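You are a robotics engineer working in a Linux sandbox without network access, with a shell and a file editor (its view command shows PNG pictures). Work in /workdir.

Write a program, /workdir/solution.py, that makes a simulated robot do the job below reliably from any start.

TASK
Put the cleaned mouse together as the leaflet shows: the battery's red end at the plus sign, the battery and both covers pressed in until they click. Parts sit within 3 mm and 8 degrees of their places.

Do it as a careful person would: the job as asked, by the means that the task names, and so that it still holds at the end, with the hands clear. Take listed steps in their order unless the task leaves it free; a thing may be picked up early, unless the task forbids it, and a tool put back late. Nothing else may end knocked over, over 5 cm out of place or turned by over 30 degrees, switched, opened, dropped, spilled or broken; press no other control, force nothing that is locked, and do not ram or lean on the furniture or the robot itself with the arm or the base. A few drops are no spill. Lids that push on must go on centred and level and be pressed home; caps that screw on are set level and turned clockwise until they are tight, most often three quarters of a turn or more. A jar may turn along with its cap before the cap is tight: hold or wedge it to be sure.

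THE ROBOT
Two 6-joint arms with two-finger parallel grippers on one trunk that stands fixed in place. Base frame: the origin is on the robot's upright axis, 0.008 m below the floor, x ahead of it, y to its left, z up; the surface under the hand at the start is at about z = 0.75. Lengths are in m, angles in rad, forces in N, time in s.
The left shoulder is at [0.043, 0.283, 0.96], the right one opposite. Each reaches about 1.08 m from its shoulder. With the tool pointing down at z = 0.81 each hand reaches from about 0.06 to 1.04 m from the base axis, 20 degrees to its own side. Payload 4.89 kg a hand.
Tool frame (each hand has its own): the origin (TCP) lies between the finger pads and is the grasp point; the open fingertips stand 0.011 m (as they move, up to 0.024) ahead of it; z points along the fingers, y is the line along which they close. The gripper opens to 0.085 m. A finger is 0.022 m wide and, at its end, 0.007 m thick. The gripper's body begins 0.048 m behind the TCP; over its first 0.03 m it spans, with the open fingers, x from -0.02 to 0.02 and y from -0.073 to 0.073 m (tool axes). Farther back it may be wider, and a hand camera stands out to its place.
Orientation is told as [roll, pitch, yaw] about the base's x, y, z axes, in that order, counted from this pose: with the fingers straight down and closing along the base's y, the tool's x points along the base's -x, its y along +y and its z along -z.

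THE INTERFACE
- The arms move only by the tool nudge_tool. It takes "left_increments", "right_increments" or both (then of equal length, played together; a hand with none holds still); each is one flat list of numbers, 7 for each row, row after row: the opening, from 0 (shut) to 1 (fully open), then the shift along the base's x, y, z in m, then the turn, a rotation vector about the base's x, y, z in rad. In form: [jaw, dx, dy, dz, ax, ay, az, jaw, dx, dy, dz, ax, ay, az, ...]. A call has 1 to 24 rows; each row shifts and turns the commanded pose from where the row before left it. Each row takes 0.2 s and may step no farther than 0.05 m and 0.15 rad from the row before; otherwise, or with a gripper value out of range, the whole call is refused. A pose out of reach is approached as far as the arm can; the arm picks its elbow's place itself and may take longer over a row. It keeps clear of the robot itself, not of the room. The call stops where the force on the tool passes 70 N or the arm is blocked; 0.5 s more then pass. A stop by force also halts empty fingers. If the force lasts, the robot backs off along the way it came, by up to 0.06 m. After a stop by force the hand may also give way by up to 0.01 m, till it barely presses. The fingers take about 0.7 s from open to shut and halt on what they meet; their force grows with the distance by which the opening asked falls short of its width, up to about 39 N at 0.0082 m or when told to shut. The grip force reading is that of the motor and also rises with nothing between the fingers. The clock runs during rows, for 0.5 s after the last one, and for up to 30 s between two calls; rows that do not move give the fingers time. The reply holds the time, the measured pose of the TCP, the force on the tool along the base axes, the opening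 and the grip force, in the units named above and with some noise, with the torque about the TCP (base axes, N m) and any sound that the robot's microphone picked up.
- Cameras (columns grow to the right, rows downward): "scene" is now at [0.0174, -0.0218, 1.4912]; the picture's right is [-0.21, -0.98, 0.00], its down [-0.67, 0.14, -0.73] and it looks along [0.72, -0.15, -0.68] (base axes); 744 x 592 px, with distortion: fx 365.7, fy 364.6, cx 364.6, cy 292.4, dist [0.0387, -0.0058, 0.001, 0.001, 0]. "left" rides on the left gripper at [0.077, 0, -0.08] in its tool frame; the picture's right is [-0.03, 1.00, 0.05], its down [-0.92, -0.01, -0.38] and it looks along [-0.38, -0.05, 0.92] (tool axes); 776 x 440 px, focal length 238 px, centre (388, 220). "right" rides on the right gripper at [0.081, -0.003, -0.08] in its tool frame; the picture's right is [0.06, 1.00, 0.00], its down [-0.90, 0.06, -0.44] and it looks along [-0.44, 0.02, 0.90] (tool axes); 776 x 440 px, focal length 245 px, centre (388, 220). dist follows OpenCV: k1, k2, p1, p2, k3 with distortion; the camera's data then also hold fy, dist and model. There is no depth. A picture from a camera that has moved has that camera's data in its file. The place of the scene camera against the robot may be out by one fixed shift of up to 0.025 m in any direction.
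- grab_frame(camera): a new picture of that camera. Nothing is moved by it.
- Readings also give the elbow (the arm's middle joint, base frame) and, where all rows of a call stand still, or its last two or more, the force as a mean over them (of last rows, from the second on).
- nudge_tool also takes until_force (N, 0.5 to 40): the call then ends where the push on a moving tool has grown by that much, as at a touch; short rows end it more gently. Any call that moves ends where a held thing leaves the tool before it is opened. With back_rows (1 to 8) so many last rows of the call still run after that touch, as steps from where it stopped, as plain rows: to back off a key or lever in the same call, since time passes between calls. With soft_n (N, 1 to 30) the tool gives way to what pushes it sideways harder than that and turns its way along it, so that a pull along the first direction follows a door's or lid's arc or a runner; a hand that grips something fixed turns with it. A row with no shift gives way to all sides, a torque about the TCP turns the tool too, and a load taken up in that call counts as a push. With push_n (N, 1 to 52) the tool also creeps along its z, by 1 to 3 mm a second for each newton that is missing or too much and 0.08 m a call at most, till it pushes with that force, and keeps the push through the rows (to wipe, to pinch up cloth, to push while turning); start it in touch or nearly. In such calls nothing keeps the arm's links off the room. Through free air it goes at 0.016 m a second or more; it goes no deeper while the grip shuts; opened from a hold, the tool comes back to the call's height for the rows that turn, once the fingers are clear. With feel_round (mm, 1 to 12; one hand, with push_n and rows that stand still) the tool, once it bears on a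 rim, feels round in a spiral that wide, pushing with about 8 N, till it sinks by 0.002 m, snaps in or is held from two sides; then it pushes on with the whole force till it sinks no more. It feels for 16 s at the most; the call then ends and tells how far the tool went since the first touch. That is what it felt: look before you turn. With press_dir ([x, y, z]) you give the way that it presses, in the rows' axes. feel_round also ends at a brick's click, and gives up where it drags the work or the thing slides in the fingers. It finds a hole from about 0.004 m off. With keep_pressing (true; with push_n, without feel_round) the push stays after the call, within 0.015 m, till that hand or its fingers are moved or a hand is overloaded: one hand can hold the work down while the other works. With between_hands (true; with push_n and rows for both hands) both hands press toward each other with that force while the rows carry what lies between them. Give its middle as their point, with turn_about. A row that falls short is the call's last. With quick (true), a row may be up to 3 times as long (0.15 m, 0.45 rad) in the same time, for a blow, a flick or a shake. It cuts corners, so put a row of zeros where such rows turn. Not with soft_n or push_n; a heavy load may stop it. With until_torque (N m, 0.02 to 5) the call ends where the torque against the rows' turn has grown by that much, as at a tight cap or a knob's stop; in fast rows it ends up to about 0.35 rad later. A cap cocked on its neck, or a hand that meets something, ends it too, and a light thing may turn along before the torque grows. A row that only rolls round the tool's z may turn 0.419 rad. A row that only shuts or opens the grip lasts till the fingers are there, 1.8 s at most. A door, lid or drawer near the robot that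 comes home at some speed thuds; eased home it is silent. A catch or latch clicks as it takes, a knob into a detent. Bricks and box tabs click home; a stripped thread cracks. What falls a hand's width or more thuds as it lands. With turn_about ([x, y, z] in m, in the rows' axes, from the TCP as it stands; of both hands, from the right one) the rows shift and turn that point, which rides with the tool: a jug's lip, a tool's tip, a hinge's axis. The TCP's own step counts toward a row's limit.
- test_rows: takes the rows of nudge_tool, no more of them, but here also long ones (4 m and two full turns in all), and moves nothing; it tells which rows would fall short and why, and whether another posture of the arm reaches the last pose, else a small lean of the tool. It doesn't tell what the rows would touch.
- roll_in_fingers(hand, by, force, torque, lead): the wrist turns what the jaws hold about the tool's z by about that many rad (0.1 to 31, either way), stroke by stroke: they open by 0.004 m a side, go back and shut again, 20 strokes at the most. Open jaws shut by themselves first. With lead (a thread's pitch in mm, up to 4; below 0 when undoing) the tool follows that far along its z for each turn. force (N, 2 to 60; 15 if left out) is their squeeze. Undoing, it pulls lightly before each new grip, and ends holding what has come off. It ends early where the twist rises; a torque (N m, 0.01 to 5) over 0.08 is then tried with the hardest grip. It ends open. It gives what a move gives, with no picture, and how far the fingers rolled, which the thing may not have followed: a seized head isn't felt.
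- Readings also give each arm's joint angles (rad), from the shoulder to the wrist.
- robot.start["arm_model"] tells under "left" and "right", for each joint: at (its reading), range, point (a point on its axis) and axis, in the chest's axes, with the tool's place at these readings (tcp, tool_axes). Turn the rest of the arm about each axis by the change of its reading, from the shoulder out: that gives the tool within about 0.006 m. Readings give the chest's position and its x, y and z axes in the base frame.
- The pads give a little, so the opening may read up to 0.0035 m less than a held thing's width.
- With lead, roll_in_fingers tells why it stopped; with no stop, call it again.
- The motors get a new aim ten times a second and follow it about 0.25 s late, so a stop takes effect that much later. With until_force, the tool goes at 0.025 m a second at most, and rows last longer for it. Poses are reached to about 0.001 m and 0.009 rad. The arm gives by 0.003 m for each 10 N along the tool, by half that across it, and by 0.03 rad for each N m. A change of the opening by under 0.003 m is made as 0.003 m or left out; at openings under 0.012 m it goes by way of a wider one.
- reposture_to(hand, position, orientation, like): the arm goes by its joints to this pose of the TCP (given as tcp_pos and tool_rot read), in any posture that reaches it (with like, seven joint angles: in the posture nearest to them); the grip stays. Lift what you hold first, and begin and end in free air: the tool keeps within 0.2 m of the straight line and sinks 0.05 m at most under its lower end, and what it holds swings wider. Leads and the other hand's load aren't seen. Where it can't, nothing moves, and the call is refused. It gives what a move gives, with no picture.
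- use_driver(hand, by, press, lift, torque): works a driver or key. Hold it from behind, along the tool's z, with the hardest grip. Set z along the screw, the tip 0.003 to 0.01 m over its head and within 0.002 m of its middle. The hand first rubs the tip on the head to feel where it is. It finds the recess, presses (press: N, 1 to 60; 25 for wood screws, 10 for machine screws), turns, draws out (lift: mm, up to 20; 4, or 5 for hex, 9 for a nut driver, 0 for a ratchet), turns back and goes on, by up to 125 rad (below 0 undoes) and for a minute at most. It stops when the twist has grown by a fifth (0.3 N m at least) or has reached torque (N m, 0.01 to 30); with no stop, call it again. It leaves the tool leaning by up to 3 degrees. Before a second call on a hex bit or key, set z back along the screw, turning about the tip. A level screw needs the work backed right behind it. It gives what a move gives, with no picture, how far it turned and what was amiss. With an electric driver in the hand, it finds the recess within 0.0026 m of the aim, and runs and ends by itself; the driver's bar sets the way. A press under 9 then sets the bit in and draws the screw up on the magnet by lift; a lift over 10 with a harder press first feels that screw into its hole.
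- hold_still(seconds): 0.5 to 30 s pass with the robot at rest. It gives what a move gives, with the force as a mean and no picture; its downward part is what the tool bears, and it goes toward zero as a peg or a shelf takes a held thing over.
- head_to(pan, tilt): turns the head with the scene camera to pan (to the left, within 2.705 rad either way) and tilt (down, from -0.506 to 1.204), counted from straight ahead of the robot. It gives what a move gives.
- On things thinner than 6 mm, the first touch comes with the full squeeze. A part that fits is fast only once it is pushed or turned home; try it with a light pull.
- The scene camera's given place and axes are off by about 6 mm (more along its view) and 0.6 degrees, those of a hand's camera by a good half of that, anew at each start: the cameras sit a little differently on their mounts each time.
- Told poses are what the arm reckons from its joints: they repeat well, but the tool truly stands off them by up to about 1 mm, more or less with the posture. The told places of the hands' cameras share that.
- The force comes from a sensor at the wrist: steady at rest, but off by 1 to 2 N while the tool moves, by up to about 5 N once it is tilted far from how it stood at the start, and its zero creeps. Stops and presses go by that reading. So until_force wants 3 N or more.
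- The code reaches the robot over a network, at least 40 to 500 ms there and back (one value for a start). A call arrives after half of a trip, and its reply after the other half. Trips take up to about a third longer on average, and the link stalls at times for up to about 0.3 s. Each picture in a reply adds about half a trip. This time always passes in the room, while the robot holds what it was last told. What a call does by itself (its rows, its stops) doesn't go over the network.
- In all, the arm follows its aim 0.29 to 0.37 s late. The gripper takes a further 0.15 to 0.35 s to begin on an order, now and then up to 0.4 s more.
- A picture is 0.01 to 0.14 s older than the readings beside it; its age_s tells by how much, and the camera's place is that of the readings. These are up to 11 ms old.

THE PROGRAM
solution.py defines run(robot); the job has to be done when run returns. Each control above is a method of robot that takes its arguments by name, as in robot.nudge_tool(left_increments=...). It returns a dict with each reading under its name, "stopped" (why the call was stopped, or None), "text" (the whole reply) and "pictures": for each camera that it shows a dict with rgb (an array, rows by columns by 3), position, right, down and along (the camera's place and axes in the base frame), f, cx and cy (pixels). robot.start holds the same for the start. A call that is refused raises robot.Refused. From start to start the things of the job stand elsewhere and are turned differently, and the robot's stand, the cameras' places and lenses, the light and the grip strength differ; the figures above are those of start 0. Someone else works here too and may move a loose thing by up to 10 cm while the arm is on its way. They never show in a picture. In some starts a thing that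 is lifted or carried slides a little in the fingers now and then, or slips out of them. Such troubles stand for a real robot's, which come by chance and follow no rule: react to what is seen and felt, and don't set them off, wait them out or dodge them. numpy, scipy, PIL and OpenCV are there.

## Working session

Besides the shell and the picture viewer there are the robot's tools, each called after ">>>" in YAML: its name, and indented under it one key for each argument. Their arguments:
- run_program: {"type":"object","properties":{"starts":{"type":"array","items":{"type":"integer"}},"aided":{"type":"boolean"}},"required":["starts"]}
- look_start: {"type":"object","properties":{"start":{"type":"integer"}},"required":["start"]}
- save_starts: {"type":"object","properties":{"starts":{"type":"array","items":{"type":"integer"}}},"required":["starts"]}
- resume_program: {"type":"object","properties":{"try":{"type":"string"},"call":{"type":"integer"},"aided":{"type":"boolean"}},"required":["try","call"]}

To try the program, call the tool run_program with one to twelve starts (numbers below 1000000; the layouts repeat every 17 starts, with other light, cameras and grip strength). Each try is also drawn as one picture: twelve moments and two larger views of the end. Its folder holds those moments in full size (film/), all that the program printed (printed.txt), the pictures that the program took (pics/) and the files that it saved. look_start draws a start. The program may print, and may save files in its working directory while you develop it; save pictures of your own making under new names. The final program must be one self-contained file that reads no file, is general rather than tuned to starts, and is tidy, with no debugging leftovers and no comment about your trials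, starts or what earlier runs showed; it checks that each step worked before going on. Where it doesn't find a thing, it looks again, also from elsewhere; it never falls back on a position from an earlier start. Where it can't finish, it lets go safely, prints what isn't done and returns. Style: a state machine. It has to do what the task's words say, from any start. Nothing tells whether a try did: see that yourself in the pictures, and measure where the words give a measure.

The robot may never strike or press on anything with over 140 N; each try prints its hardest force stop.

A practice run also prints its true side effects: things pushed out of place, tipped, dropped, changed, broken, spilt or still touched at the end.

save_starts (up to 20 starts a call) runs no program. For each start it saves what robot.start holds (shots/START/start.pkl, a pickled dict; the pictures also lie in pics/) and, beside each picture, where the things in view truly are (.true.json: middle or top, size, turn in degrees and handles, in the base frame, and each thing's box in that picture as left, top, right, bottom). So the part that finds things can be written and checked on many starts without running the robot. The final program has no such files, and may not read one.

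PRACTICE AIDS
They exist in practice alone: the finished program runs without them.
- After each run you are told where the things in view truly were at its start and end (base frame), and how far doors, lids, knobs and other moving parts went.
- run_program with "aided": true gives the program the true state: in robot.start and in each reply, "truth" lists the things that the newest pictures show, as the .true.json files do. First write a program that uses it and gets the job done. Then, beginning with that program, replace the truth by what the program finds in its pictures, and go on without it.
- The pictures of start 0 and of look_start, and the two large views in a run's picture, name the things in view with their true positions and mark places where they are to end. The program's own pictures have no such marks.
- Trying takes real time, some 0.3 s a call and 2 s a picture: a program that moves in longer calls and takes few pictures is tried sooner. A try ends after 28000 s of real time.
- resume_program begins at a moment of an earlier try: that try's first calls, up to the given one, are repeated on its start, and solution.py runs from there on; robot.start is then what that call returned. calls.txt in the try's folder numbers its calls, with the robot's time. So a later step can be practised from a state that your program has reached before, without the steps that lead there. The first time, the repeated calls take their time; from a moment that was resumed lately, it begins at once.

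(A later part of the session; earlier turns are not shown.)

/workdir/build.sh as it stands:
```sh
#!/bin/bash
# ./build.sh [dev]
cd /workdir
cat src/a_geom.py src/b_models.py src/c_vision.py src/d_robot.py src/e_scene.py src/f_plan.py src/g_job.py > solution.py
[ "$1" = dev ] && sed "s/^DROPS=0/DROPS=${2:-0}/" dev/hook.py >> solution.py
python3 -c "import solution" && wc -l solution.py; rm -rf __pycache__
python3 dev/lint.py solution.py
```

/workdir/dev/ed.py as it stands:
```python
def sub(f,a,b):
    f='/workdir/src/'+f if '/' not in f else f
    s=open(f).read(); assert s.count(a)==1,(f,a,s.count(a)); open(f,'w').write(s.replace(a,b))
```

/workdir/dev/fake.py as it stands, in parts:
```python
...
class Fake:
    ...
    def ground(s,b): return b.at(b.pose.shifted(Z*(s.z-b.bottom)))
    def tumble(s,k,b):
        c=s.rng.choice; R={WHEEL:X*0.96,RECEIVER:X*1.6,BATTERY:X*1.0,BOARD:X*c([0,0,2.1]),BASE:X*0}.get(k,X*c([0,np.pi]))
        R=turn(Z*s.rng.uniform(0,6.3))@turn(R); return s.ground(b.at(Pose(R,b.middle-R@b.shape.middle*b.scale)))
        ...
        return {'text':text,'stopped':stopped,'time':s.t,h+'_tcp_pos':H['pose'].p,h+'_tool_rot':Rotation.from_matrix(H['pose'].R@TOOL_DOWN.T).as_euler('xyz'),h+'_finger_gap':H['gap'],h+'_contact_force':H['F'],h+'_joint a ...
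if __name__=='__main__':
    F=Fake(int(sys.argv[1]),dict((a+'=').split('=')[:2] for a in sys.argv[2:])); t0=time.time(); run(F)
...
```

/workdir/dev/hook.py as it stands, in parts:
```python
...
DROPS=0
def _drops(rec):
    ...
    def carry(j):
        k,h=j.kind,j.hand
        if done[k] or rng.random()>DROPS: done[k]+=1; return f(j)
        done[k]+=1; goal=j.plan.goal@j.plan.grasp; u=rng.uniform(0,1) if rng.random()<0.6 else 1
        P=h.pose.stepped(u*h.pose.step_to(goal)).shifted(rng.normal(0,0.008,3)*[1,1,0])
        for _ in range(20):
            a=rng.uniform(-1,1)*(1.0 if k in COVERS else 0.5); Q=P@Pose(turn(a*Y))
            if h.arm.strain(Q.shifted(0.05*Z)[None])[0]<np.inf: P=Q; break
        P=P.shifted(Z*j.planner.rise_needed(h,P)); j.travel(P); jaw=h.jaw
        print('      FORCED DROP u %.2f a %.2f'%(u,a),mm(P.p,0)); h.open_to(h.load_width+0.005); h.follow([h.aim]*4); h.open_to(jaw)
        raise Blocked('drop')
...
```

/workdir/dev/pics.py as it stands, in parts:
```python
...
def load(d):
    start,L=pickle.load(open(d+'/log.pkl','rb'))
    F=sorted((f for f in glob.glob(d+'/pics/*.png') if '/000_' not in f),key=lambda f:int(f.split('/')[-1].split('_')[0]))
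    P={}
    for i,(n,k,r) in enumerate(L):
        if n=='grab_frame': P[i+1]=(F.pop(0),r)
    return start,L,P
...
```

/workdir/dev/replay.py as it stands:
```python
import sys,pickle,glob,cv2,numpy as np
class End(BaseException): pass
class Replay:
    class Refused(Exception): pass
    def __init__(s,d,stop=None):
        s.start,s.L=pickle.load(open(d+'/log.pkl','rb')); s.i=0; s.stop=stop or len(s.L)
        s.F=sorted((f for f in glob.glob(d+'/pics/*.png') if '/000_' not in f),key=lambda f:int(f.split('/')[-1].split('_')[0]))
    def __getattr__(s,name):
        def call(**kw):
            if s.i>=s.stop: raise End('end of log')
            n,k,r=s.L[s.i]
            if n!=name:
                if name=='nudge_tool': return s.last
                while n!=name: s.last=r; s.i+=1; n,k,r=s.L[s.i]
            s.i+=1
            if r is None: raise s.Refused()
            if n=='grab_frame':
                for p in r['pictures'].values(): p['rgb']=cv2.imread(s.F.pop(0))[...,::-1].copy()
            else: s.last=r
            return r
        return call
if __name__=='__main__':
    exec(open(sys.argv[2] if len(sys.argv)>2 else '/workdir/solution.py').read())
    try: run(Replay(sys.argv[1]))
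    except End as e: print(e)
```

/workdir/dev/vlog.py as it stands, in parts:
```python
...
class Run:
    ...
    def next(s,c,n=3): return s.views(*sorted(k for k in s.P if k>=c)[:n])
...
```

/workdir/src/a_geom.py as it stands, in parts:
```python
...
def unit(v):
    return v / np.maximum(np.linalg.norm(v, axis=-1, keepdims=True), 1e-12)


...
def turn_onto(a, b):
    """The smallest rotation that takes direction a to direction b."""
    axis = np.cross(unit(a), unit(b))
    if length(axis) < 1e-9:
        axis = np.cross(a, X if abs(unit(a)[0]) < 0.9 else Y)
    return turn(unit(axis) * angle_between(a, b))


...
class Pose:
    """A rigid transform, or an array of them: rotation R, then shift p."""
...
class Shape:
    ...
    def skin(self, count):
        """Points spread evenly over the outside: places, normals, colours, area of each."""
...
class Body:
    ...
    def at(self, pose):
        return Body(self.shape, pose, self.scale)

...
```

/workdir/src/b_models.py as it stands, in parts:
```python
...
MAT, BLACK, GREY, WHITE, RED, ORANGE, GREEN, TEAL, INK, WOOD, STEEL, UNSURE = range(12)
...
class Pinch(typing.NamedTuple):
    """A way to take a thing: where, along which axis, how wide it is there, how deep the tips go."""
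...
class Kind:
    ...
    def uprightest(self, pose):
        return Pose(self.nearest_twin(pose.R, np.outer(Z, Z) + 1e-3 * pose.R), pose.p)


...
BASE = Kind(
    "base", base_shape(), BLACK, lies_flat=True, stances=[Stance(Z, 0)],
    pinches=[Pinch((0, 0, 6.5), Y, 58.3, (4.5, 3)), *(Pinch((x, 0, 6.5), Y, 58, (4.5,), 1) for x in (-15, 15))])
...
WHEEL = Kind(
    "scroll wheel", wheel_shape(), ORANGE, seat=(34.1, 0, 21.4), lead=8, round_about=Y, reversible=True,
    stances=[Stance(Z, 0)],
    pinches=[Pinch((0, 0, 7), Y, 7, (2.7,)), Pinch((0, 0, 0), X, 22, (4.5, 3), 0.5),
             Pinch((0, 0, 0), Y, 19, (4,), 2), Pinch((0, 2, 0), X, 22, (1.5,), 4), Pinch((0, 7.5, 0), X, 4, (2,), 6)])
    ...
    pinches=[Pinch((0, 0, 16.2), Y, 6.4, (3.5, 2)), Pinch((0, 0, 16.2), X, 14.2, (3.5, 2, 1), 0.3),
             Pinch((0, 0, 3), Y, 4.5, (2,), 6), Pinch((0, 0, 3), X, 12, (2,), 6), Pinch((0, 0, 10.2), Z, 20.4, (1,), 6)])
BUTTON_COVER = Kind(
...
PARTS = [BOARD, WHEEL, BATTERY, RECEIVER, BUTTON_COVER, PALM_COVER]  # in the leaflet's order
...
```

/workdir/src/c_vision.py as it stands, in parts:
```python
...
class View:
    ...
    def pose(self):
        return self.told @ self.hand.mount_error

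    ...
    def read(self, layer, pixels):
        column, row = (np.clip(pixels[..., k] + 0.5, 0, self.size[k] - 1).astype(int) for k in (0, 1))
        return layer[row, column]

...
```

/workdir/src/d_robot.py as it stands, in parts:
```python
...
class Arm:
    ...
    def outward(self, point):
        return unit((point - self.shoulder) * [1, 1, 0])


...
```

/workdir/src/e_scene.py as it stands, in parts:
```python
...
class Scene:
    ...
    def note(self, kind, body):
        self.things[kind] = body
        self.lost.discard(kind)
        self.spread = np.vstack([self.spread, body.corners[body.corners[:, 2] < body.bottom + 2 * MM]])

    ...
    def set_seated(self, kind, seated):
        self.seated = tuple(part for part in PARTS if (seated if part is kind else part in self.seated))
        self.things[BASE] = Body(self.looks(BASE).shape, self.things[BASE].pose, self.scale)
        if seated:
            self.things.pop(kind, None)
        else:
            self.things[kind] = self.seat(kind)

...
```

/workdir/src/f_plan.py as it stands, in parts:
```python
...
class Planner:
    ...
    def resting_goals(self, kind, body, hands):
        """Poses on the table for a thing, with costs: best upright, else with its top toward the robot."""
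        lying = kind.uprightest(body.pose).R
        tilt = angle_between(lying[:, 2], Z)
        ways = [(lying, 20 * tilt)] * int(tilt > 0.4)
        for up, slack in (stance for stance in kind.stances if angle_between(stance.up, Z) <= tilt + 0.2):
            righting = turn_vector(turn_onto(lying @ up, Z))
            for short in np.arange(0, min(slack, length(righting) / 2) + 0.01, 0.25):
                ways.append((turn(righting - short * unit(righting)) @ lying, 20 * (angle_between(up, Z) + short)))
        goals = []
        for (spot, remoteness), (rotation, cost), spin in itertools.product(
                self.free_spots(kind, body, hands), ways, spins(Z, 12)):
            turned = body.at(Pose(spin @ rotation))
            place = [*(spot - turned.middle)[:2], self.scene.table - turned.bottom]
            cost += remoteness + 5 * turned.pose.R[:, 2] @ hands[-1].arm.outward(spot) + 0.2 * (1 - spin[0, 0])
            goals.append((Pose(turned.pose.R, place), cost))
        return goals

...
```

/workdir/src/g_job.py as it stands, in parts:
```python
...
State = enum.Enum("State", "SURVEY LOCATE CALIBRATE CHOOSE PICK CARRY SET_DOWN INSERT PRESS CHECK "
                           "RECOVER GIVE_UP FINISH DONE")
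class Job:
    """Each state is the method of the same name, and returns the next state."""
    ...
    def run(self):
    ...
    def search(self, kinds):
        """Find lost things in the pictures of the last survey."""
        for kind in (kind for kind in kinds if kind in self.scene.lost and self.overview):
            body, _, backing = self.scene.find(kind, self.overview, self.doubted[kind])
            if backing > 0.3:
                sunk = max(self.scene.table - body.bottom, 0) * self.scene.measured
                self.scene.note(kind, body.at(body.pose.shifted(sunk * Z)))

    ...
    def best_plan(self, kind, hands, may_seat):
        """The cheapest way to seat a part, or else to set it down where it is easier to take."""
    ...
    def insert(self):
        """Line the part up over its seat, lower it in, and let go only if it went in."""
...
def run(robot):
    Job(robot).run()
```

```bash
cd /workdir && export OMP_NUM_THREADS=1 OPENBLAS_NUM_THREADS=1 && cat > dev/regress.py <<'E'
# regress.py RUN... : replay with the current solution, compare supports / errors line by line until the runs diverge
import sys,subprocess,re,collections,numpy as np
from concurrent.futures import ThreadPoolExecutor
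def parse(t):
    out=[];cur=''
    for l in t.split('\n'):
        m=re.match(r'([A-Z_]+) (.*) (left|right) #',l)
        if m: cur=m[2]; out.append((m[0],None,None)); continue
        m=re.match(r'    (find|inspect|load) ([a-z ]*?) ?(?:\[|sup|none|GONE)',l)
        if m:
            s=re.search(r'sup (\S+)',l); e=re.search(r'err \[(.*?)\]',l)
            out.append((m[1]+' '+(m[2] or cur),float(s[1]) if s else 0,np.linalg.norm(np.array(e[1].split(),float)) if e else 0))
    return out
def one(d):
    t=subprocess.run(['python3','/workdir/dev/replay.py',d],capture_output=True,text=True).stdout; open('/tmp/re_'+d.split('/')[-1]+'.txt','w').write(t)
    return d,parse(open(d+'/printed.txt').read()),parse(t)
S=collections.defaultdict(list)
for d,A,B in ThreadPoolExecutor(2).map(one,sys.argv[1:]):
    for i,(a,b) in enumerate(zip(A,B)):
        if a[0]!=b[0]: print(d,'diverges at',i,'of',len(A),A[i-1:i+1],B[i-1:i+1]); break
        if a[1] is not None:
            S[a[0]].append((a[1],b[1],a[2],b[2]))
            if b[2]>a[2]+1.5 or b[1]<a[1]-0.2: print('   worse',d,i,a,b)
for k,v in sorted(S.items()):
    v=np.array(v); print('%-24s n %3d sup mean %.2f->%.2f min %.2f->%.2f err med %.2f->%.2f'%(k,len(v),*v[:,:2].mean(0),*v[:,:2].min(0),*np.median(v[:,2:],0)))
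E
time python3 dev/regress.py runs/014_start{0,11,13,15,16,9} runs/015_start{20,21} 2>&1 | sed 's/np.float64//g' | cut -c1-250
```

```text
real	0m1.802s
user	0m3.146s
sys	0m0.308s
```

```bash
cd /workdir && export OMP_NUM_THREADS=1 OPENBLAS_NUM_THREADS=1 && python3 dev/replay.py runs/014_start0 2>&1 | tail -5 | cut -c1-200; ls runs/014_start0/pics | head -8; cat runs/014_start0/pics/000_left.json | head -c 600
```

```text
    try: run(Replay(sys.argv[1]))
         ~~~^^^^^^^^^^^^^^^^^^^^^
  File "<string>", line 1960, in run
  File "<string>", line 1946, in _drops
KeyError: 'pictures'
000_left.json
000_left.png
000_right.json
000_right.png
000_scene.json
000_scene.png
004_right.json
004_right.png
{"position": [0.5498, 0.2161, 1.1202], "right": [0.0345, 0.9983, -0.0476], "down": [0.9242, -0.0138, 0.3818], "along": [0.3805, -0.0571, -0.923], "f": 238.1, "cx": 388.0, "cy": 220.0, "age_s": 0.087}
```

```bash
cd /workdir && export OMP_NUM_THREADS=1 OPENBLAS_NUM_THREADS=1 && python3 - <<'E'
import sys,re; sys.path.insert(0,'dev')
from ed import sub
sub('dev/replay.py',"s.i=0; s.stop","s.start['pictures']={h:__import__('json').load(open(f'{d}/pics/000_{h}.json')) for h in ('left','right')}; s.i=0; s.stop")
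E
time python3 dev/regress.py runs/014_start{0,11,13,15,16,9} runs/015_start{20,21} 2>&1 | sed 's/np.float64//g' | cut -c1-250
```

```text
Still running in the background as job /tmp/bash_jobs.1000/6d9c0855d887 (pid 5833).
```

```bash
cd /workdir && ps aux | grep replay | head -4 | cut -c1-160; ls -la /tmp/re_*; cat /tmp/bash_jobs.1000/6d9c0855d887/stdout
```

```text
agent     5875  0.0  0.0   4320  2688 ?        S    14:11   0:00 grep replay
-rw-r--r-- 1 agent agent 10096 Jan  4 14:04 /tmp/re_014_start0.txt
-rw-r--r-- 1 agent agent 11104 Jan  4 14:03 /tmp/re_014_start11.txt
-rw-r--r-- 1 agent agent 11922 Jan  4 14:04 /tmp/re_014_start13.txt
-rw-r--r-- 1 agent agent 12206 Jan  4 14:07 /tmp/re_014_start15.txt
-rw-r--r-- 1 agent agent 17449 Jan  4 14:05 /tmp/re_014_start16.txt
-rw-r--r-- 1 agent agent 12963 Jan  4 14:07 /tmp/re_014_start9.txt
-rw-r--r-- 1 agent agent     0 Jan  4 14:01 /tmp/re_015_start20.txt
-rw-r--r-- 1 agent agent 10098 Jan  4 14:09 /tmp/re_015_start21.txt
```

```bash
kill 5854; sleep 3; cat /tmp/bash_jobs.1000/6d9c0855d887/stdout
```

```text
runs/014_start0 diverges at 36 of 129 [('PICK scroll wheel right #', None, None), ('load scroll wheel', 0.76, (0.5916079783099616))] [('PICK scroll wheel right #', None, None), ('CHOOSE scroll wheel right #', None, None)]
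runs/014_start11 diverges at 42 of 127 [('load scroll wheel', 0.76, (1.0862780491200215)), ('PRESS scroll wheel left #', None, None)] [('load scroll wheel', 0.68, (1.8248287590894658)), ('RECOVER scroll wheel left #', None, None)]
runs/014_start13 diverges at 82 of 129 [('load receiver', 0.81, (1.0392304845413265)), ('PRESS receiver right #', None, None)] [('load receiver', 0.96, (1.0392304845413265)), ('load receiver', 0.96, (1.0392304845413265))]
   worse runs/014_start15 42 ('load scroll wheel', 0.91, (0.17320508075688776)) ('load scroll wheel', 0.86, (1.8466185312619388))
   worse runs/014_start15 44 ('load scroll wheel', 0.95, (0.6082762530298219)) ('load scroll wheel', 0.92, (2.3366642891095846))
runs/014_start15 diverges at 45 of 152 [('load scroll wheel', 0.95, (0.6082762530298219)), ('PRESS scroll wheel left #', None, None)] [('load scroll wheel', 0.92, (2.3366642891095846)), ('RECOVER scroll wheel left #', None, None)]
   worse runs/014_start16 91 ('find base', 0.84, (0.41231056256176607)) ('find base', 0.12, (203.3217646982241))
runs/014_start16 diverges at 92 of 143 [('find base', 0.84, (0.41231056256176607)), ('inspect circuit board', 0.83, (0.6403124237432849))] [('find base', 0.12, (203.3217646982241)), ('find base', 0.84, (0.41231056256176607))]
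runs/014_start9 diverges at 97 of 156 [('load receiver', 0.86, (0.58309518948453)), ('PRESS receiver left #', None, None)] [('load receiver', 0.95, (0.6708203932499369)), ('load receiver', 0.95, (0.6708203932499369))]
runs/015_start20 diverges at 22 of 193 [('CARRY circuit board left #', None, None), ('RECOVER circuit board left #', None, None)] [('CARRY circuit board left #', None, None), ('find base', 0.86, (1.1224972160321824))]
runs/015_start21 diverges at 20 of 197 [('CARRY base right #', None, None), ('RECOVER base right #', None, None)] [('CARRY base right #', None, None), ('SET_DOWN base right #', None, None)]
find base                n  56 sup mean 0.85->0.83 min 0.53->0.12 err med 0.97->0.99
find battery             n  16 sup mean 0.86->0.86 min 0.62->0.64 err med 0.92->0.99
find button cover        n  11 sup mean 0.84->0.84 min 0.62->0.61 err med 1.28->1.28
find circuit board       n  16 sup mean 0.83->0.83 min 0.57->0.58 err med 0.94->0.98
find leaflet             n   8 sup mean 0.65->0.65 min 0.59->0.59 err med 6.63->6.58
find palm cover          n   9 sup mean 0.91->0.91 min 0.73->0.73 err med 1.70->1.70
find parts rest          n  19 sup mean 0.80->0.79 min 0.53->0.53 err med 1.08->1.08
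find receiver            n  14 sup mean 0.88->0.88 min 0.74->0.78 err med 1.10->1.09
find scroll wheel        n  16 sup mean 0.83->0.84 min 0.68->0.74 err med 0.92->0.90
inspect battery          n   6 sup mean 0.91->0.91 min 0.87->0.87 err med 0.91->0.91
inspect circuit board    n  23 sup mean 0.81->0.81 min 0.76->0.76 err med 0.71->0.71
inspect scroll wheel     n  12 sup mean 0.83->0.82 min 0.77->0.74 err med 0.70->0.68
load base                n   1 sup mean 0.91->0.91 min 0.91->0.91 err med 1.78->1.78
load battery             n  11 sup mean 0.84->0.84 min 0.69->0.69 err med 0.73->0.73
load circuit board       n  19 sup mean 0.77->0.77 min 0.59->0.58 err med 0.73->0.71
load receiver            n  10 sup mean 0.82->0.94 min 0.00->0.93 err med 1.11->0.97
load scroll wheel        n  15 sup mean 0.88->0.85 min 0.75->0.68 err med 0.61->1.24
```

```bash
cd /workdir && export OMP_NUM_THREADS=1 OPENBLAS_NUM_THREADS=1 && sed -i 's/.get(k,X\*c(\[0,np.pi\]))/.get(k,X*np.pi)/' dev/fake.py && (timeout 500 python3 dev/fake.py 5 lie=palm drop=4 > /tmp/f1.txt 2>&1 & timeout 500 python3 dev/fake.py 11 lie=button drop=2 > /tmp/f2.txt 2>&1; wait; python3 dev/brief.py /tmp/f1.txt /tmp/f2.txt; grep -h "plan.*\(palm\|receiver\)" /tmp/f1.txt | cut -c1-140; grep -h "plan.*\(button\|wheel\)" /tmp/f2.txt | cut -c1-140)
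```

```text
f1.txt  | base/L: SURVEY | base/R: l CAL | brd/L: l CAL l P c I p k | whl/L: l P c I p k | bat/R: l P c I p(snap) k | rcv/R: l P c RECOVER(GONE) l P c DOWN l P c DOWN l P c DOWN l P c DOWN l P c DOWN l P c DOWN l P c DOWN l P c DOWN l P c DOWN l P c DOWN l P c DOWN l GIVEUP FIN  => Not done: receiver, button cover, palm cover not in place.  => RESULT ['5', 'lie=palm', 'drop=4'] FAIL ['receiver', 'button cover', 'palm cover'] picks 15 122s

f2.txt  | base/L: SURVEY l CAL | brd/L: l P c I p k | whl/L: l P c RECOVER(GONE) l P c I p k | bat/L: l P c I p(snap) k | rcv/L: l P c I p k | BTN/L: l P c DOWN l P c I p(snap) k | PLM/L: l P c I p(snap) k FIN  => The mouse is put together.  => RESULT ['11', 'lie=button', 'drop=2'] OK picks 8 63s

    plan receiver right cost 0.2 SEAT w 5.9 open 25.9 tilt 0/0 tip [ 0.   0.  11.8] goal [681.   8. 743.] 0.2s
    plan receiver right cost 0.2 SEAT w 5.9 open 25.9 tilt 0/0 tip [ 0.   0.  11.8] goal [681.   8. 743.] 0.0s
    plan receiver right cost 32.6 REST w 13.2 open 33.2 tilt 2/0 tip [ 0.  -1.9 15. ] goal [ 799. -192.  743.] 0.6s
    plan receiver right cost 31.5 REST w 13.2 open 13.2 tilt 2/0 tip [ 0.1 -1.8 15.1] goal [ 799. -192.  743.] 0.0s
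    plan receiver right cost 37.5 REST w 13.2 open 33.2 tilt 0/0 tip [ 0.  -1.9 15. ] goal [ 799. -192.  743.] 0.4s
    plan receiver right cost 37.5 REST w 13.2 open 33.2 tilt 0/0 tip [ 0.  -1.9 15. ] goal [ 799. -192.  743.] 0.4s
    plan receiver right cost 36.4 REST w 13.2 open 13.2 tilt 0/0 tip [ 0.1 -1.8 15.1] goal [ 799. -192.  743.] 0.0s
    plan receiver right cost 42.5 REST w 13.2 open 33.2 tilt 0/0 tip [ 0.  -1.9 15. ] goal [ 799. -192.  743.] 0.5s
    plan receiver right cost 42.5 REST w 13.2 open 33.2 tilt 1/1 tip [ 0.  -1.9 15. ] goal [ 799. -192.  743.] 0.5s
    plan receiver right cost 41.4 REST w 13.2 open 13.2 tilt 1/1 tip [ 0.1 -1.9 15.1] goal [ 799. -192.  743.] 0.0s
    plan receiver right cost 47.5 REST w 13.2 open 33.2 tilt 1/1 tip [ 0.  -1.9 15. ] goal [ 799. -192.  743.] 0.4s
    plan receiver right cost 47.5 REST w 13.2 open 33.2 tilt 1/1 tip [ 0.  -1.9 15. ] goal [ 799. -192.  743.] 0.5s
    plan receiver right cost 46.4 REST w 13.2 open 13.3 tilt 1/1 tip [ 0.1 -1.8 15.1] goal [ 799. -192.  743.] 0.0s
    plan receiver right cost 52.5 REST w 13.2 open 33.2 tilt 1/1 tip [ 0.  -1.9 15. ] goal [ 799. -192.  743.] 0.4s
    plan receiver right cost 52.5 REST w 13.2 open 33.2 tilt 0/0 tip [ 0.  -1.9 15. ] goal [ 799. -192.  743.] 0.5s
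    plan receiver right cost 51.4 REST w 13.2 open 13.2 tilt 0/0 tip [ 0.1 -1.8 15.1] goal [ 799. -192.  743.] 0.0s
    plan receiver right cost 57.5 REST w 13.2 open 33.2 tilt 0/0 tip [ 0.  -1.9 15. ] goal [ 799. -192.  743.] 0.4s
    plan receiver right cost 57.4 REST w 13.2 open 33.2 tilt 1/1 tip [ 0.  -1.9 15. ] goal [ 799. -192.  743.] 0.4s
    plan receiver right cost 56.3 REST w 13.2 open 13.2 tilt 1/1 tip [ 0.1 -1.8 15.1] goal [ 799. -192.  743.] 0.0s
    plan receiver right cost 62.4 REST w 13.2 open 33.2 tilt 1/1 tip [ 0.  -1.9 15. ] goal [ 799. -192.  743.] 0.5s
    plan receiver right cost 62.4 REST w 13.2 open 33.2 tilt 1/1 tip [ 0.  -1.9 15. ] goal [ 799. -192.  743.] 0.5s
    plan receiver right cost 61.3 REST w 13.2 open 13.2 tilt 1/1 tip [ 0.1 -1.8 15.1] goal [ 799. -192.  743.] 0.0s
    plan receiver right cost 67.4 REST w 13.2 open 33.2 tilt 1/1 tip [ 0.  -1.9 15. ] goal [ 799. -192.  743.] 0.4s
    plan receiver right cost 67.4 REST w 13.2 open 33.2 tilt 1/1 tip [ 0.  -1.9 15. ] goal [ 799. -192.  743.] 0.5s
    plan receiver right cost 66.3 REST w 13.2 open 13.2 tilt 1/1 tip [ 0.1 -1.9 15.1] goal [ 799. -192.  743.] 0.0s
    plan receiver right cost 72.4 REST w 13.2 open 33.2 tilt 1/1 tip [ 0.  -1.9 15. ] goal [ 799. -192.  743.] 0.4s
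    plan receiver right cost 72.5 REST w 13.2 open 33.2 tilt 0/0 tip [ 0.  -1.9 15. ] goal [ 799. -192.  743.] 0.5s
    plan receiver right cost 71.4 REST w 13.2 open 13.2 tilt 0/0 tip [ 0.1 -1.8 15.1] goal [ 799. -192.  743.] 0.0s
    plan receiver right cost 77.5 REST w 13.2 open 33.2 tilt 0/0 tip [ 0.  -1.9 15. ] goal [ 799. -192.  743.] 0.4s
    plan receiver right cost 77.4 REST w 13.2 open 33.2 tilt 0/0 tip [ 0.  -1.9 15. ] goal [ 799. -192.  743.] 0.5s
    plan receiver right cost 76.3 REST w 13.2 open 13.2 tilt 0/0 tip [ 0.1 -1.9 15.1] goal [ 799. -192.  743.] 0.0s
    plan receiver right cost 82.4 REST w 13.2 open 33.2 tilt 0/0 tip [ 0.  -1.9 15. ] goal [ 799. -192.  743.] 0.4s
    plan receiver right cost 82.4 REST w 13.2 open 33.2 tilt 1/1 tip [ 0.  -1.9 15. ] goal [ 799. -192.  743.] 0.5s
    plan receiver right cost 81.3 REST w 13.2 open 13.2 tilt 1/1 tip [ 0.1 -1.8 15.1] goal [ 799. -192.  743.] 0.0s
    plan receiver right cost 87.4 REST w 13.2 open 33.2 tilt 1/1 tip [ 0.  -1.9 15. ] goal [ 799. -192.  743.] 0.4s
    plan receiver right cost 87.5 REST w 13.2 open 33.2 tilt 0/0 tip [ 0.  -1.9 15. ] goal [ 799. -192.  743.] 0.5s
    plan scroll wheel left cost 0.2 SEAT w 7.2 open 27.2 tilt 2/0 tip [0.  0.  4.4] goal [809. 276. 767.] 0.3s
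    plan scroll wheel left cost 0.2 SEAT w 7.2 open 27.2 tilt 0/0 tip [0.  0.  4.4] goal [809. 276. 767.] 0.2s
    plan scroll wheel left cost 5.1 SEAT w 22.7 open 42.7 tilt 47/7 tip [ 0.   3.4 -5.1] goal [809. 276. 767.] 1.2s
    plan scroll wheel left cost 0.9 SEAT w 22.7 open 22.7 tilt 0/7 tip [-0.   3.4 -5.1] goal [809. 276. 767.] 0.0s
    plan button cover left cost 39.5 REST w 59.2 open 79.2 tilt 37/52 tip [16.6  0.   9.7] goal [742. 187. 739.] 0.3s
    plan button cover left cost 39.5 REST w 59.2 open 79.2 tilt 37/52 tip [16.6  0.   9.7] goal [742. 187. 739.] 0.2s
    plan button cover left cost 37.1 REST w 59.2 open 59.2 tilt 37/52 tip [16.7 -0.   9.7] goal [742. 187. 739.] 0.0s
    plan button cover left cost 9.4 SEAT w 59.2 open 79.2 tilt 53/37 tip [16.6  0.  -0.4] goal [841. 262. 755.] 0.0s
    plan button cover left cost 9.4 SEAT w 59.2 open 79.2 tilt 53/37 tip [16.6  0.  -0.4] goal [841. 262. 755.] 0.0s
    plan button cover left cost 5.9 SEAT w 59.2 open 59.2 tilt 0/38 tip [16.6  0.  -0.4] goal [841. 262. 755.] 0.0s
```

```bash
cd /workdir && export OMP_NUM_THREADS=1 OPENBLAS_NUM_THREADS=1 && python3 - <<'E'
import sys,re; sys.path.insert(0,'dev')
from ed import sub
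sub('b_models.py',"""             Pinch((0, 0, 3), Y, 4.5, (2,), 6), Pinch((0, 0, 3), X, 12, (2,), 6), Pinch((0, 0, 10.2), Z, 20.4, (1,), 6)])""",
"""             Pinch((0, 1.8, 17), X, 14.2, (3, 2, 1), 1.5), Pinch((0, 0, 10.2), Z, 20.4, (1,), 6),
             Pinch((0, 0, 3), Y, 4.5, (2,), 6), Pinch((0, 0, 3), X, 12, (2,), 6)])""")
E
./build.sh dev; cat > dev/t_plan.py <<'E'
# t_plan.py kind-prefix N : planning-only regrasp chains from every stable stance
import sys; sys.path.insert(0,'/workdir/dev')
from fake import *
def settle(k,R):
    C=k.shape.corners; com=k.shape.skin(3000)[0].mean(0) if k.colour!=TEAL else k.heart+0.003*Z; u=R[2].copy(); rng=np.random.default_rng(0)
    h=lambda U: U@com-(U@C.T).min(-1)
    for s in [0.02]*150+[0.003]*20:
        U=unit(u+np.vstack([np.zeros(3),rng.normal(0,s,(12,3))])); u=U[h(U).argmin()]
    return turn_onto(R@u,Z)@R
if __name__=='__main__':
  for n in range(int(sys.argv[2])):
    F=Fake(n,{}); J=Job(F); sc=J.scene; sc.table,sc.scale,sc.measured=F.z,F.S,True
    for q,b in F.B.items(): sc.note(q,b)
    for h in J.hands: h.calibrated=True
    k=next(p for p in PARTS if p.name.startswith(sys.argv[1]))
    for p in PARTS[:PARTS.index(k)]: sc.set_seated(p,True)
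    while True:
        R=settle(k,Rotation.random(random_state=F.rng).as_matrix())
        if k.uprightest(Pose(R)).R[2,2]<0.9: break
    b=sc.things[k]; out=''; t=time.time()
    for step in range(5):
        b=sc.things[k]=F.ground(b.at(Pose(R,b.middle-R@k.shape.middle*F.S)))
        p=J.best_plan(k,J.hands,True); out+=' up %s'%k.uprightest(b.pose).R[2].round(1)
        if not p: out+=' NONE'; break
        out+=' -%s w%.0f %.0f/%.0f->'%('SEAT' if p.seating else 'rest',p.width/F.S*1000,*[np.degrees(np.arccos(-P.R[2,2])) for P in (p.tool,p.goal@p.grasp)])
        if p.seating: break
        b=b.at(p.goal); R=settle(k,p.goal.R); J.visits[State.SET_DOWN,k]+=1
    print(n,'%.2f %.0fs'%(F.S,time.time()-t),out,flush=True)
E
(timeout 280 python3 dev/t_plan.py rec 8; timeout 250 python3 dev/t_plan.py circ 6 )> /tmp/a.txt 2>&1 & (timeout 200 python3 dev/t_plan.py palm 5; timeout 150 python3 dev/t_plan.py butt 4;  timeout 150 python3 dev/t_plan.py scr 4) > /tmp/b.txt 2>&1; wait; cat /tmp/a.txt /tmp/b.txt | sed 's/  */ /g' | cut -c1-200
```

```text
1968 solution.py
/workdir/dev/t_plan.py:25: RuntimeWarning: invalid value encountered in arccos
 out+=' -%s w%.0f %.0f/%.0f->'%('SEAT' if p.seating else 'rest',p.width/F.S*1000,*[np.degrees(np.arccos(-P.R[2,2])) for P in (p.tool,p.goal@p.grasp)])
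0 0.95 2s up [-0. 1. 0.1] -rest w14 33/53-> up [ 0. -0. 1.] -SEAT w6 nan/nan->
1 1.01 1s up [ 0. -1. 0.1] -rest w14 4/4-> up [ 0. -1. 0.1] -rest w14 33/52-> up [-0. -0. 1.] -SEAT w6 nan/0->
2 1.01 1s up [-0. -1. 0.1] -rest w14 33/52-> up [ 0. -0. 1.] -SEAT w6 0/0->
3 1.07 1s up [0. 1. 0.1] -rest w14 56/30-> up [ 0. -0. 1.] -SEAT w6 nan/0->
4 1.07 1s up [ 0. -1. 0.1] -rest w14 3/3-> up [ 0. -1. 0.1] -rest w14 26/60-> up [-0. -0. 1.] -SEAT w6 0/nan->
5 0.93 1s up [-0. 1. 0.1] -rest w14 26/60-> up [-0. 0. 1.] -SEAT w6 nan/0->
6 1.00 1s up [-0. -1. 0.1] -rest w14 34/30-> up [0. 1. 0.1] -rest w14 26/60-> up [-0. 0. 1.] -SEAT w6 0/0->
7 1.08 1s up [-1. 0. 0.1] -rest w6 25/60-> up [ 0. -0. 1.] -SEAT w6 nan/0->
/workdir/dev/t_plan.py:25: RuntimeWarning: invalid value encountered in arccos
 out+=' -%s w%.0f %.0f/%.0f->'%('SEAT' if p.seating else 'rest',p.width/F.S*1000,*[np.degrees(np.arccos(-P.R[2,2])) for P in (p.tool,p.goal@p.grasp)])
0 0.95 1s up [ 0.8 0. -0.7] -rest w36 4/4-> up [ 0.8 0. -0.7] -rest w36 26/62-> up [-0. -0. 1.] -SEAT w18 0/nan->
1 1.01 0s up [ 0.8 -0. -0.7] -rest w36 33/55-> up [-0. -0. 1.] -SEAT w18 0/0->
2 1.01 0s up [ 0.1 -0.9 -0.5] -rest w34 35/54-> up [-0. 0. 1.] -SEAT w18 0/0->
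3 1.07 1s up [ 0.1 0.9 -0.5] -rest w34 35/54-> up [-0. 0. 1.] -SEAT w18 0/0->
4 1.07 0s up [ 0.8 -0. -0.7] -rest w36 34/55-> up [-0. -0. 1.] -SEAT w18 0/nan->
5 0.93 0s up [ 0.8 -0. -0.7] -rest w36 34/55-> up [-0. -0. 1.] -SEAT w18 0/0->
/workdir/dev/t_plan.py:25: RuntimeWarning: invalid value encountered in arccos
 out+=' -%s w%.0f %.0f/%.0f->'%('SEAT' if p.seating else 'rest',p.width/F.S*1000,*[np.degrees(np.arccos(-P.R[2,2])) for P in (p.tool,p.goal@p.grasp)])
0 0.95 1s up [ 0.1 -0. -1. ] -rest w58 39/60-> up [-1. -0. -0.] -rest w58 52/37-> up [-0. -0. 1.] -SEAT w58 nan/nan->
1 1.01 0s up [ 0.1 -0. -1. ] -rest w58 39/60-> up [-1. 0. -0.] -SEAT w58 53/38->
2 1.01 0s up [ 0.1 -0. -1. ] -rest w58 61/38-> up [-1. 0. 0.] -rest w58 37/52-> up [ 0. -0. 1.] -SEAT w58 0/0->
3 1.07 1s up [ 0.1 0. -1. ] -rest w64 16/16-> up [ 0.1 0. -1. ] -rest w58 24/61-> up [-1. -0. -0.] -SEAT w58 53/38->
4 1.07 1s up [ 0.1 -0. -1. ] -rest w58 61/38-> up [-1. -0. 0.] -rest w58 30/60-> up [0. 0. 1.] -SEAT w58 nan/nan->
0 0.95 1s up [-0.3 -0. -1. ] -rest w57 1/1-> up [-0.3 -0. -1. ] -rest w57 1/1-> up [-0.3 -0. -1. ] -rest w57 1/1-> up [-0.3 -0. -1. ] -rest w57 1/1-> up [-0.3 -0. -1. ] -rest w57 1/1->
1 1.01 0s up [ 1. 0. -0.] -rest w57 15/61-> up [ 0. -0. 1.] -SEAT w57 0/0->
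2 1.01 0s up [-0.3 0. -1. ] -rest w57 39/53-> up [ 1. -0. -0.] -SEAT w57 60/30->
3 1.07 1s up [-0.3 -0. -1. ] -rest w57 31/61-> up [ 1. -0. -0.] -SEAT w57 38/52->
0 0.95 1s up [-0. 0.8 0.6] -SEAT w22 45/8->
1 1.01 1s up [-0. -0.8 0.6] -SEAT w22 13/38->
2 1.01 1s up [-0. -0.8 0.6] -SEAT w22 2/53->
3 1.07 2s up [0. 0.8 0.6] -SEAT w22 14/38->
```

```bash
cd /workdir && export OMP_NUM_THREADS=1 OPENBLAS_NUM_THREADS=1 && python3 - <<'E'
import sys,re; sys.path.insert(0,'dev')
from ed import sub
sub('f_plan.py',"""        goals = []
        for (spot""","""        goals, next_top = [], sum(stance.up for stance in kind.stances)
        for (spot""")
sub('f_plan.py',"5 * turned.pose.R[:, 2] @ hands[-1].arm.outward(spot)","5 * hands[-1].arm.outward(spot) @ turned.pose.R @ next_top")
sub('f_plan.py',"best upright, else with its top toward the robot.","best upright, else with its next top toward the robot.")
sub('dev/hook.py',"rng.random()>DROPS:","rng.random()>DROPS*(0.5 if k in (WHEEL,BASE) else 1):")
E
./build.sh dev; timeout 200 python3 dev/t_plan.py butt 8 2>/dev/null | sed 's/  */ /g' | cut -c1-200; ./build.sh dev 1
```

```text
1968 solution.py
0 0.95 1s up [-0.3 -0. -1. ] -rest w57 1/1-> up [-0.3 -0. -1. ] -rest w57 39/53-> up [ 1. -0. -0.] -SEAT w57 60/30->
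1 1.01 0s up [ 1. 0. -0.] -rest w57 15/61-> up [ 0. -0. 1.] -SEAT w57 0/0->
2 1.01 0s up [-0.3 0. -1. ] -rest w57 39/53-> up [ 1. -0. -0.] -SEAT w57 60/30->
3 1.07 1s up [-0.3 -0. -1. ] -rest w57 31/61-> up [ 1. -0. -0.] -SEAT w57 38/52->
4 1.07 0s up [-0.3 0. -1. ] -rest w57 39/53-> up [ 1. -0. -0.] -SEAT w57 53/37->
5 0.93 0s up [ 1. -0. 0.] -SEAT w57 52/38->
6 1.00 1s up [-0.3 -0. -1. ] -rest w57 39/53-> up [ 1. -0. -0.] -rest w57 15/61-> up [ 0. -0. 1.] -SEAT w57 0/0->
7 1.08 0s up [-0.3 0. -1. ] -rest w57 39/53-> up [ 1. -0. -0.] -SEAT w57 60/30->
1968 solution.py
```

>>> run_program:
  starts: [23,24,25,26,27,28]
  aided: true

```text
start 23: the program ran to its end; ended at 1316 s after 534 calls; force stops 0; side effects: none; picture: runs/016_start23/film.png
truly, at the start (base frame, m): mouse base middle [0.891, 0.082, 0.743], turned 48.0 degrees; circuit board middle [0.819, 0.196, 0.746], turned 161.0 degrees; scroll wheel middle [0.755, 0.101, 0.747], turned 170.0 degrees; mouse receiver middle [1.038, 0.299, 0.746], turned -65.0 degrees; mouse battery middle [1.01, 0.331, 0.743], turned 137.0 degrees; button cover middle [0.869, -0.118, 0.749], turned -38.0 degrees; palm cover middle [0.95, -0.282, 0.75], turned 60.0 degrees; parts rest middle [0.911, 0.296, 0.744], turned -92.0 degrees
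truly, at the end (base frame, m): mouse base middle [0.838, 0.075, 0.743], turned 52.0 degrees; circuit board middle [0.856, 0.098, 0.749], turned 52.0 degrees; scroll wheel middle [0.858, 0.101, 0.757], turned -127.0 degrees; button cover middle [0.858, 0.1, 0.759], turned 52.0 degrees; palm cover middle [0.822, 0.055, 0.76], turned 52.0 degrees

start 24: the program ran to its end; ended at 1243 s after 566 calls; force stops 0; side effects: none; picture: runs/016_start24/film.png
truly, at the start (base frame, m): mouse base middle [0.746, -0.079, 0.747], turned 147.0 degrees; circuit board middle [0.693, 0.216, 0.768], turned 109.0 degrees; scroll wheel middle [0.77, 0.028, 0.751], turned -67.0 degrees; mouse receiver middle [0.743, 0.094, 0.75], turned 167.0 degrees; mouse battery middle [0.916, 0.114, 0.747], turned -24.0 degrees; button cover middle [0.908, -0.309, 0.754], turned 57.0 degrees; palm cover middle [0.818, -0.205, 0.754], turned -90.0 degrees; parts rest middle [0.656, 0.252, 0.748], turned -98.0 degrees
truly, at the end (base frame, m): mouse base middle [0.745, -0.079, 0.747], turned 146.0 degrees; circuit board middle [0.718, -0.06, 0.754], turned 146.0 degrees; scroll wheel middle [0.714, -0.058, 0.762], turned 146.0 degrees; mouse receiver middle [0.781, -0.084, 0.753], turned -42.0 degrees; mouse battery middle [0.769, -0.09, 0.75], turned 146.0 degrees; button cover middle [0.908, -0.309, 0.754], turned 57.0 degrees; palm cover middle [0.818, -0.205, 0.754], turned -90.0 degrees

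start 25: the program ran to its end; ended at 1053 s after 481 calls; force stops 0; side effects: none; picture: runs/016_start25/film.png
truly, at the start (base frame, m): mouse base middle [0.758, -0.169, 0.745], turned -173.0 degrees; circuit board middle [0.934, 0.123, 0.764], turned -160.0 degrees; scroll wheel middle [0.701, 0.137, 0.749], turned 59.0 degrees; mouse receiver middle [0.771, -0.036, 0.748], turned -25.0 degrees; mouse battery middle [0.904, -0.081, 0.745], turned -161.0 degrees; button cover middle [0.814, -0.502, 0.751], turned 57.0 degrees; palm cover middle [0.861, -0.281, 0.752], turned -137.0 degrees
truly, at the end (base frame, m): mouse base middle [0.76, -0.015, 0.745], turned -177.0 degrees; circuit board middle [0.732, -0.017, 0.751], turned -178.0 degrees; scroll wheel middle [0.728, -0.017, 0.759], turned 2.0 degrees; mouse receiver middle [0.777, -0.026, 0.752], turned -178.0 degrees; mouse battery middle [0.784, -0.01, 0.748], turned -178.0 degrees; palm cover middle [0.861, -0.281, 0.752], turned -137.0 degrees; parts rest middle [0.951, 0.082, 0.746], turned -99.0 degrees; leaflet middle [1.111, -0.144, 0.881], turned -118.0 degrees

start 26: the program ran to its end; ended at 908 s after 476 calls; force stops 0; side effects: none; picture: runs/016_start26/film.png
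truly, at the start (base frame, m): mouse base middle [0.775, 0.183, 0.756], turned -97.0 degrees; circuit board middle [0.569, 0.319, 0.758], turned -106.0 degrees; scroll wheel middle [0.877, 0.171, 0.759], turned -117.0 degrees; mouse receiver middle [0.908, 0.254, 0.759], turned -136.0 degrees; mouse battery middle [0.779, 0.259, 0.762], turned -104.0 degrees; button cover middle [0.904, -0.099, 0.762], turned -121.0 degrees; palm cover middle [0.793, -0.085, 0.762], turned -83.0 degrees; parts rest middle [0.676, 0.415, 0.756], turned -137.0 degrees
truly, at the end (base frame, m): mouse base middle [0.779, 0.184, 0.756], turned -97.0 degrees; circuit board middle [0.776, 0.154, 0.762], turned -97.0 degrees; scroll wheel middle [0.776, 0.151, 0.77], turned 82.0 degrees; button cover middle [0.775, 0.152, 0.772], turned -97.0 degrees; palm cover middle [0.783, 0.21, 0.773], turned -97.0 degrees; parts rest middle [0.676, 0.415, 0.756], turned -137.0 degrees

start 27: the program ran to its end; ended at 1196 s after 687 calls; force stops 0; side effects: none; picture: runs/016_start27/film.png
truly, at the start (base frame, m): mouse base middle [0.878, 0.016, 0.748], turned -40.0 degrees; circuit board middle [0.708, 0.196, 0.751], turned 176.0 degrees; scroll wheel middle [0.809, -0.128, 0.751], turned -63.0 degrees; mouse receiver middle [0.725, -0.087, 0.751], turned 142.0 degrees; mouse battery middle [0.845, 0.059, 0.76], turned 150.0 degrees; button cover middle [0.621, -0.228, 0.754], turned 132.0 degrees; palm cover middle [0.815, -0.349, 0.754], turned 174.0 degrees; parts rest middle [0.841, 0.208, 0.748], turned -71.0 degrees
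truly, at the end (base frame, m): mouse base middle [0.748, -0.002, 0.748], turned -40.0 degrees; circuit board middle [0.772, -0.022, 0.754], turned -40.0 degrees; scroll wheel middle [0.775, -0.024, 0.762], turned 140.0 degrees; mouse receiver middle [0.74, 0.025, 0.754], turned -40.0 degrees; mouse battery middle [0.726, 0.01, 0.75], turned -40.0 degrees; button cover middle [0.773, -0.023, 0.764], turned -40.0 degrees; palm cover middle [0.728, 0.014, 0.765], turned -39.0 degrees

start 28: the program ran to its end; ended at 990 s after 509 calls; force stops 0; side effects: none; picture: runs/016_start28/film.png
truly, at the start (base frame, m): mouse base middle [0.841, 0.262, 0.752], turned 157.0 degrees; circuit board middle [0.657, 0.258, 0.756], turned 69.0 degrees; scroll wheel middle [0.642, 0.317, 0.756], turned 86.0 degrees; mouse receiver middle [0.757, 0.613, 0.755], turned -133.0 degrees; mouse battery middle [0.85, 0.425, 0.752], turned -92.0 degrees; button cover middle [0.787, 0.152, 0.759], turned 36.0 degrees; palm cover middle [0.809, -0.008, 0.759], turned 77.0 degrees; parts rest middle [0.701, 0.466, 0.753], turned -131.0 degrees
truly, at the end (base frame, m): mouse base middle [0.843, 0.263, 0.752], turned 157.0 degrees; circuit board middle [0.813, 0.274, 0.759], turned 158.0 degrees; scroll wheel middle [0.809, 0.275, 0.767], turned -22.0 degrees; button cover middle [0.812, 0.275, 0.769], turned 158.0 degrees; palm cover middle [0.868, 0.252, 0.77], turned 157.0 degrees; parts rest middle [0.701, 0.466, 0.753], turned -131.0 degrees
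```

```bash
cd /workdir; python3 dev/brief.py 'runs/016*'
```

```text
016_start23  | base/L: SURVEY l CAL l P c* RECOVER(GONE) l P RECOVER(GONE) l P c DOWN | brd/L: l P c RECOVER(GONE) l P c I p k | whl/L: l P c I p k | bat/L: l P c* RECOVER(GONE) l P c I p(snap) k | rcv/L: l P c* RECOVER(GONE) l P c DOWN l P c DOWN | rcv/R: l CAL l | rcv/L: l | rcv/R: P c I p k | BTN/R: l P c* RECOVER(GONE) l P c DOWN l P c I p(snap) | BTN/L: k | PLM/R: l P c* RECOVER(GONE) l | PLM/L: l P c I p(snap) k FIN  => The mouse is put together.

016_start24  | base/L: SURVEY | base/R: l CAL | brd/R: l P c* RECOVER(GONE) l P c I p k | whl/R: SURVEY SURVEY l P c* RECOVER(GONE) l P c RECOVER(GONE) l P c RECOVER(GONE) l P c RECOVER(GONE) l p k | bat/L: l CAL l P c* RECOVER(GONE) l P c I p(snap) k | rcv/L: l P c* RECOVER(GONE) l SURVEY l SURVEY | rcv/R: l SURVEY l SURVEY | rcv/L: l GIVEUP FIN  => Not done: receiver, button cover, palm cover not in place.

016_start25  | base/L: SURVEY | base/R: l CAL | brd/L: l CAL l P c* RECOVER(GONE) l P c DOWN l | brd/R: l P c I p k | whl/R: l P c* RECOVER(GONE) l P c I p k | bat/R: l P c* RECOVER(GONE) l P c I p(snap) k | rcv/R: l P c* RECOVER(GONE) l SURVEY l P l P l | base/R: l | rcv/R: P l | base/R: l P c DOWN | rcv/R: l  => Traceback (most recent call last):  => IndexError: too many indices for array: array is 0-dimensional, but 2 were indexed

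016_start26  | base/L: SURVEY l CAL | bat/L: l P c* RECOVER(GONE) l | brd/L: l P c* RECOVER(GONE) l P c I p k | whl/L: l P c I p k | bat/L: l P c I p(mv) k p(snap) k | rcv/L: l P c* RECOVER(GONE) l P c DOWN l P c DOWN l P c I p k | BTN/R: l CAL l P c* RECOVER(GONE) l P c DOWN | BTN/L: l P c I p(snap) k | PLM/L: l P c* RECOVER(GONE) l P c I p(snap) k FIN  => The mouse is put together.

016_start27  | base/L: SURVEY l CAL | bat/L: l P c* RECOVER(GONE) l | base/L: l P c DOWN | brd/L: l P c* RECOVER(GONE) l P c I p k | whl/L: l P c I p k | bat/L: l P c I p(snap) k | rcv/L: l P c* RECOVER(GONE) l P c DOWN l P c I p k | BTN/L: l P c* RECOVER(GONE) l P c DOWN l P c DOWN l P c DOWN l P c DOWN l P c DOWN l P c DOWN l P c DOWN l P c DOWN l P c DOWN l P c I p(snap) k | PLM/R: l CAL l P c* RECOVER(GONE) l P c I p(snap) k FIN  => The mouse is put together.

016_start28  | base/L: SURVEY l CAL | brd/L: l P c* RECOVER(GONE) l P c I p k | whl/L: l P c* RECOVER(GONE) l P c I p k | bat/L: l P c* RECOVER(GONE) l P c I p(snap) k | rcv/L: l P c* RECOVER(GONE) l P c DOWN l P c DOWN l P c DOWN | whl/L: l P c I p k | rcv/L: l P c I p k | BTN/L: l P c* RECOVER(GONE) l P c I p(snap) k | PLM/L: l P c* RECOVER(GONE) l P c I p(snap) k FIN  => The mouse is put together.
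```

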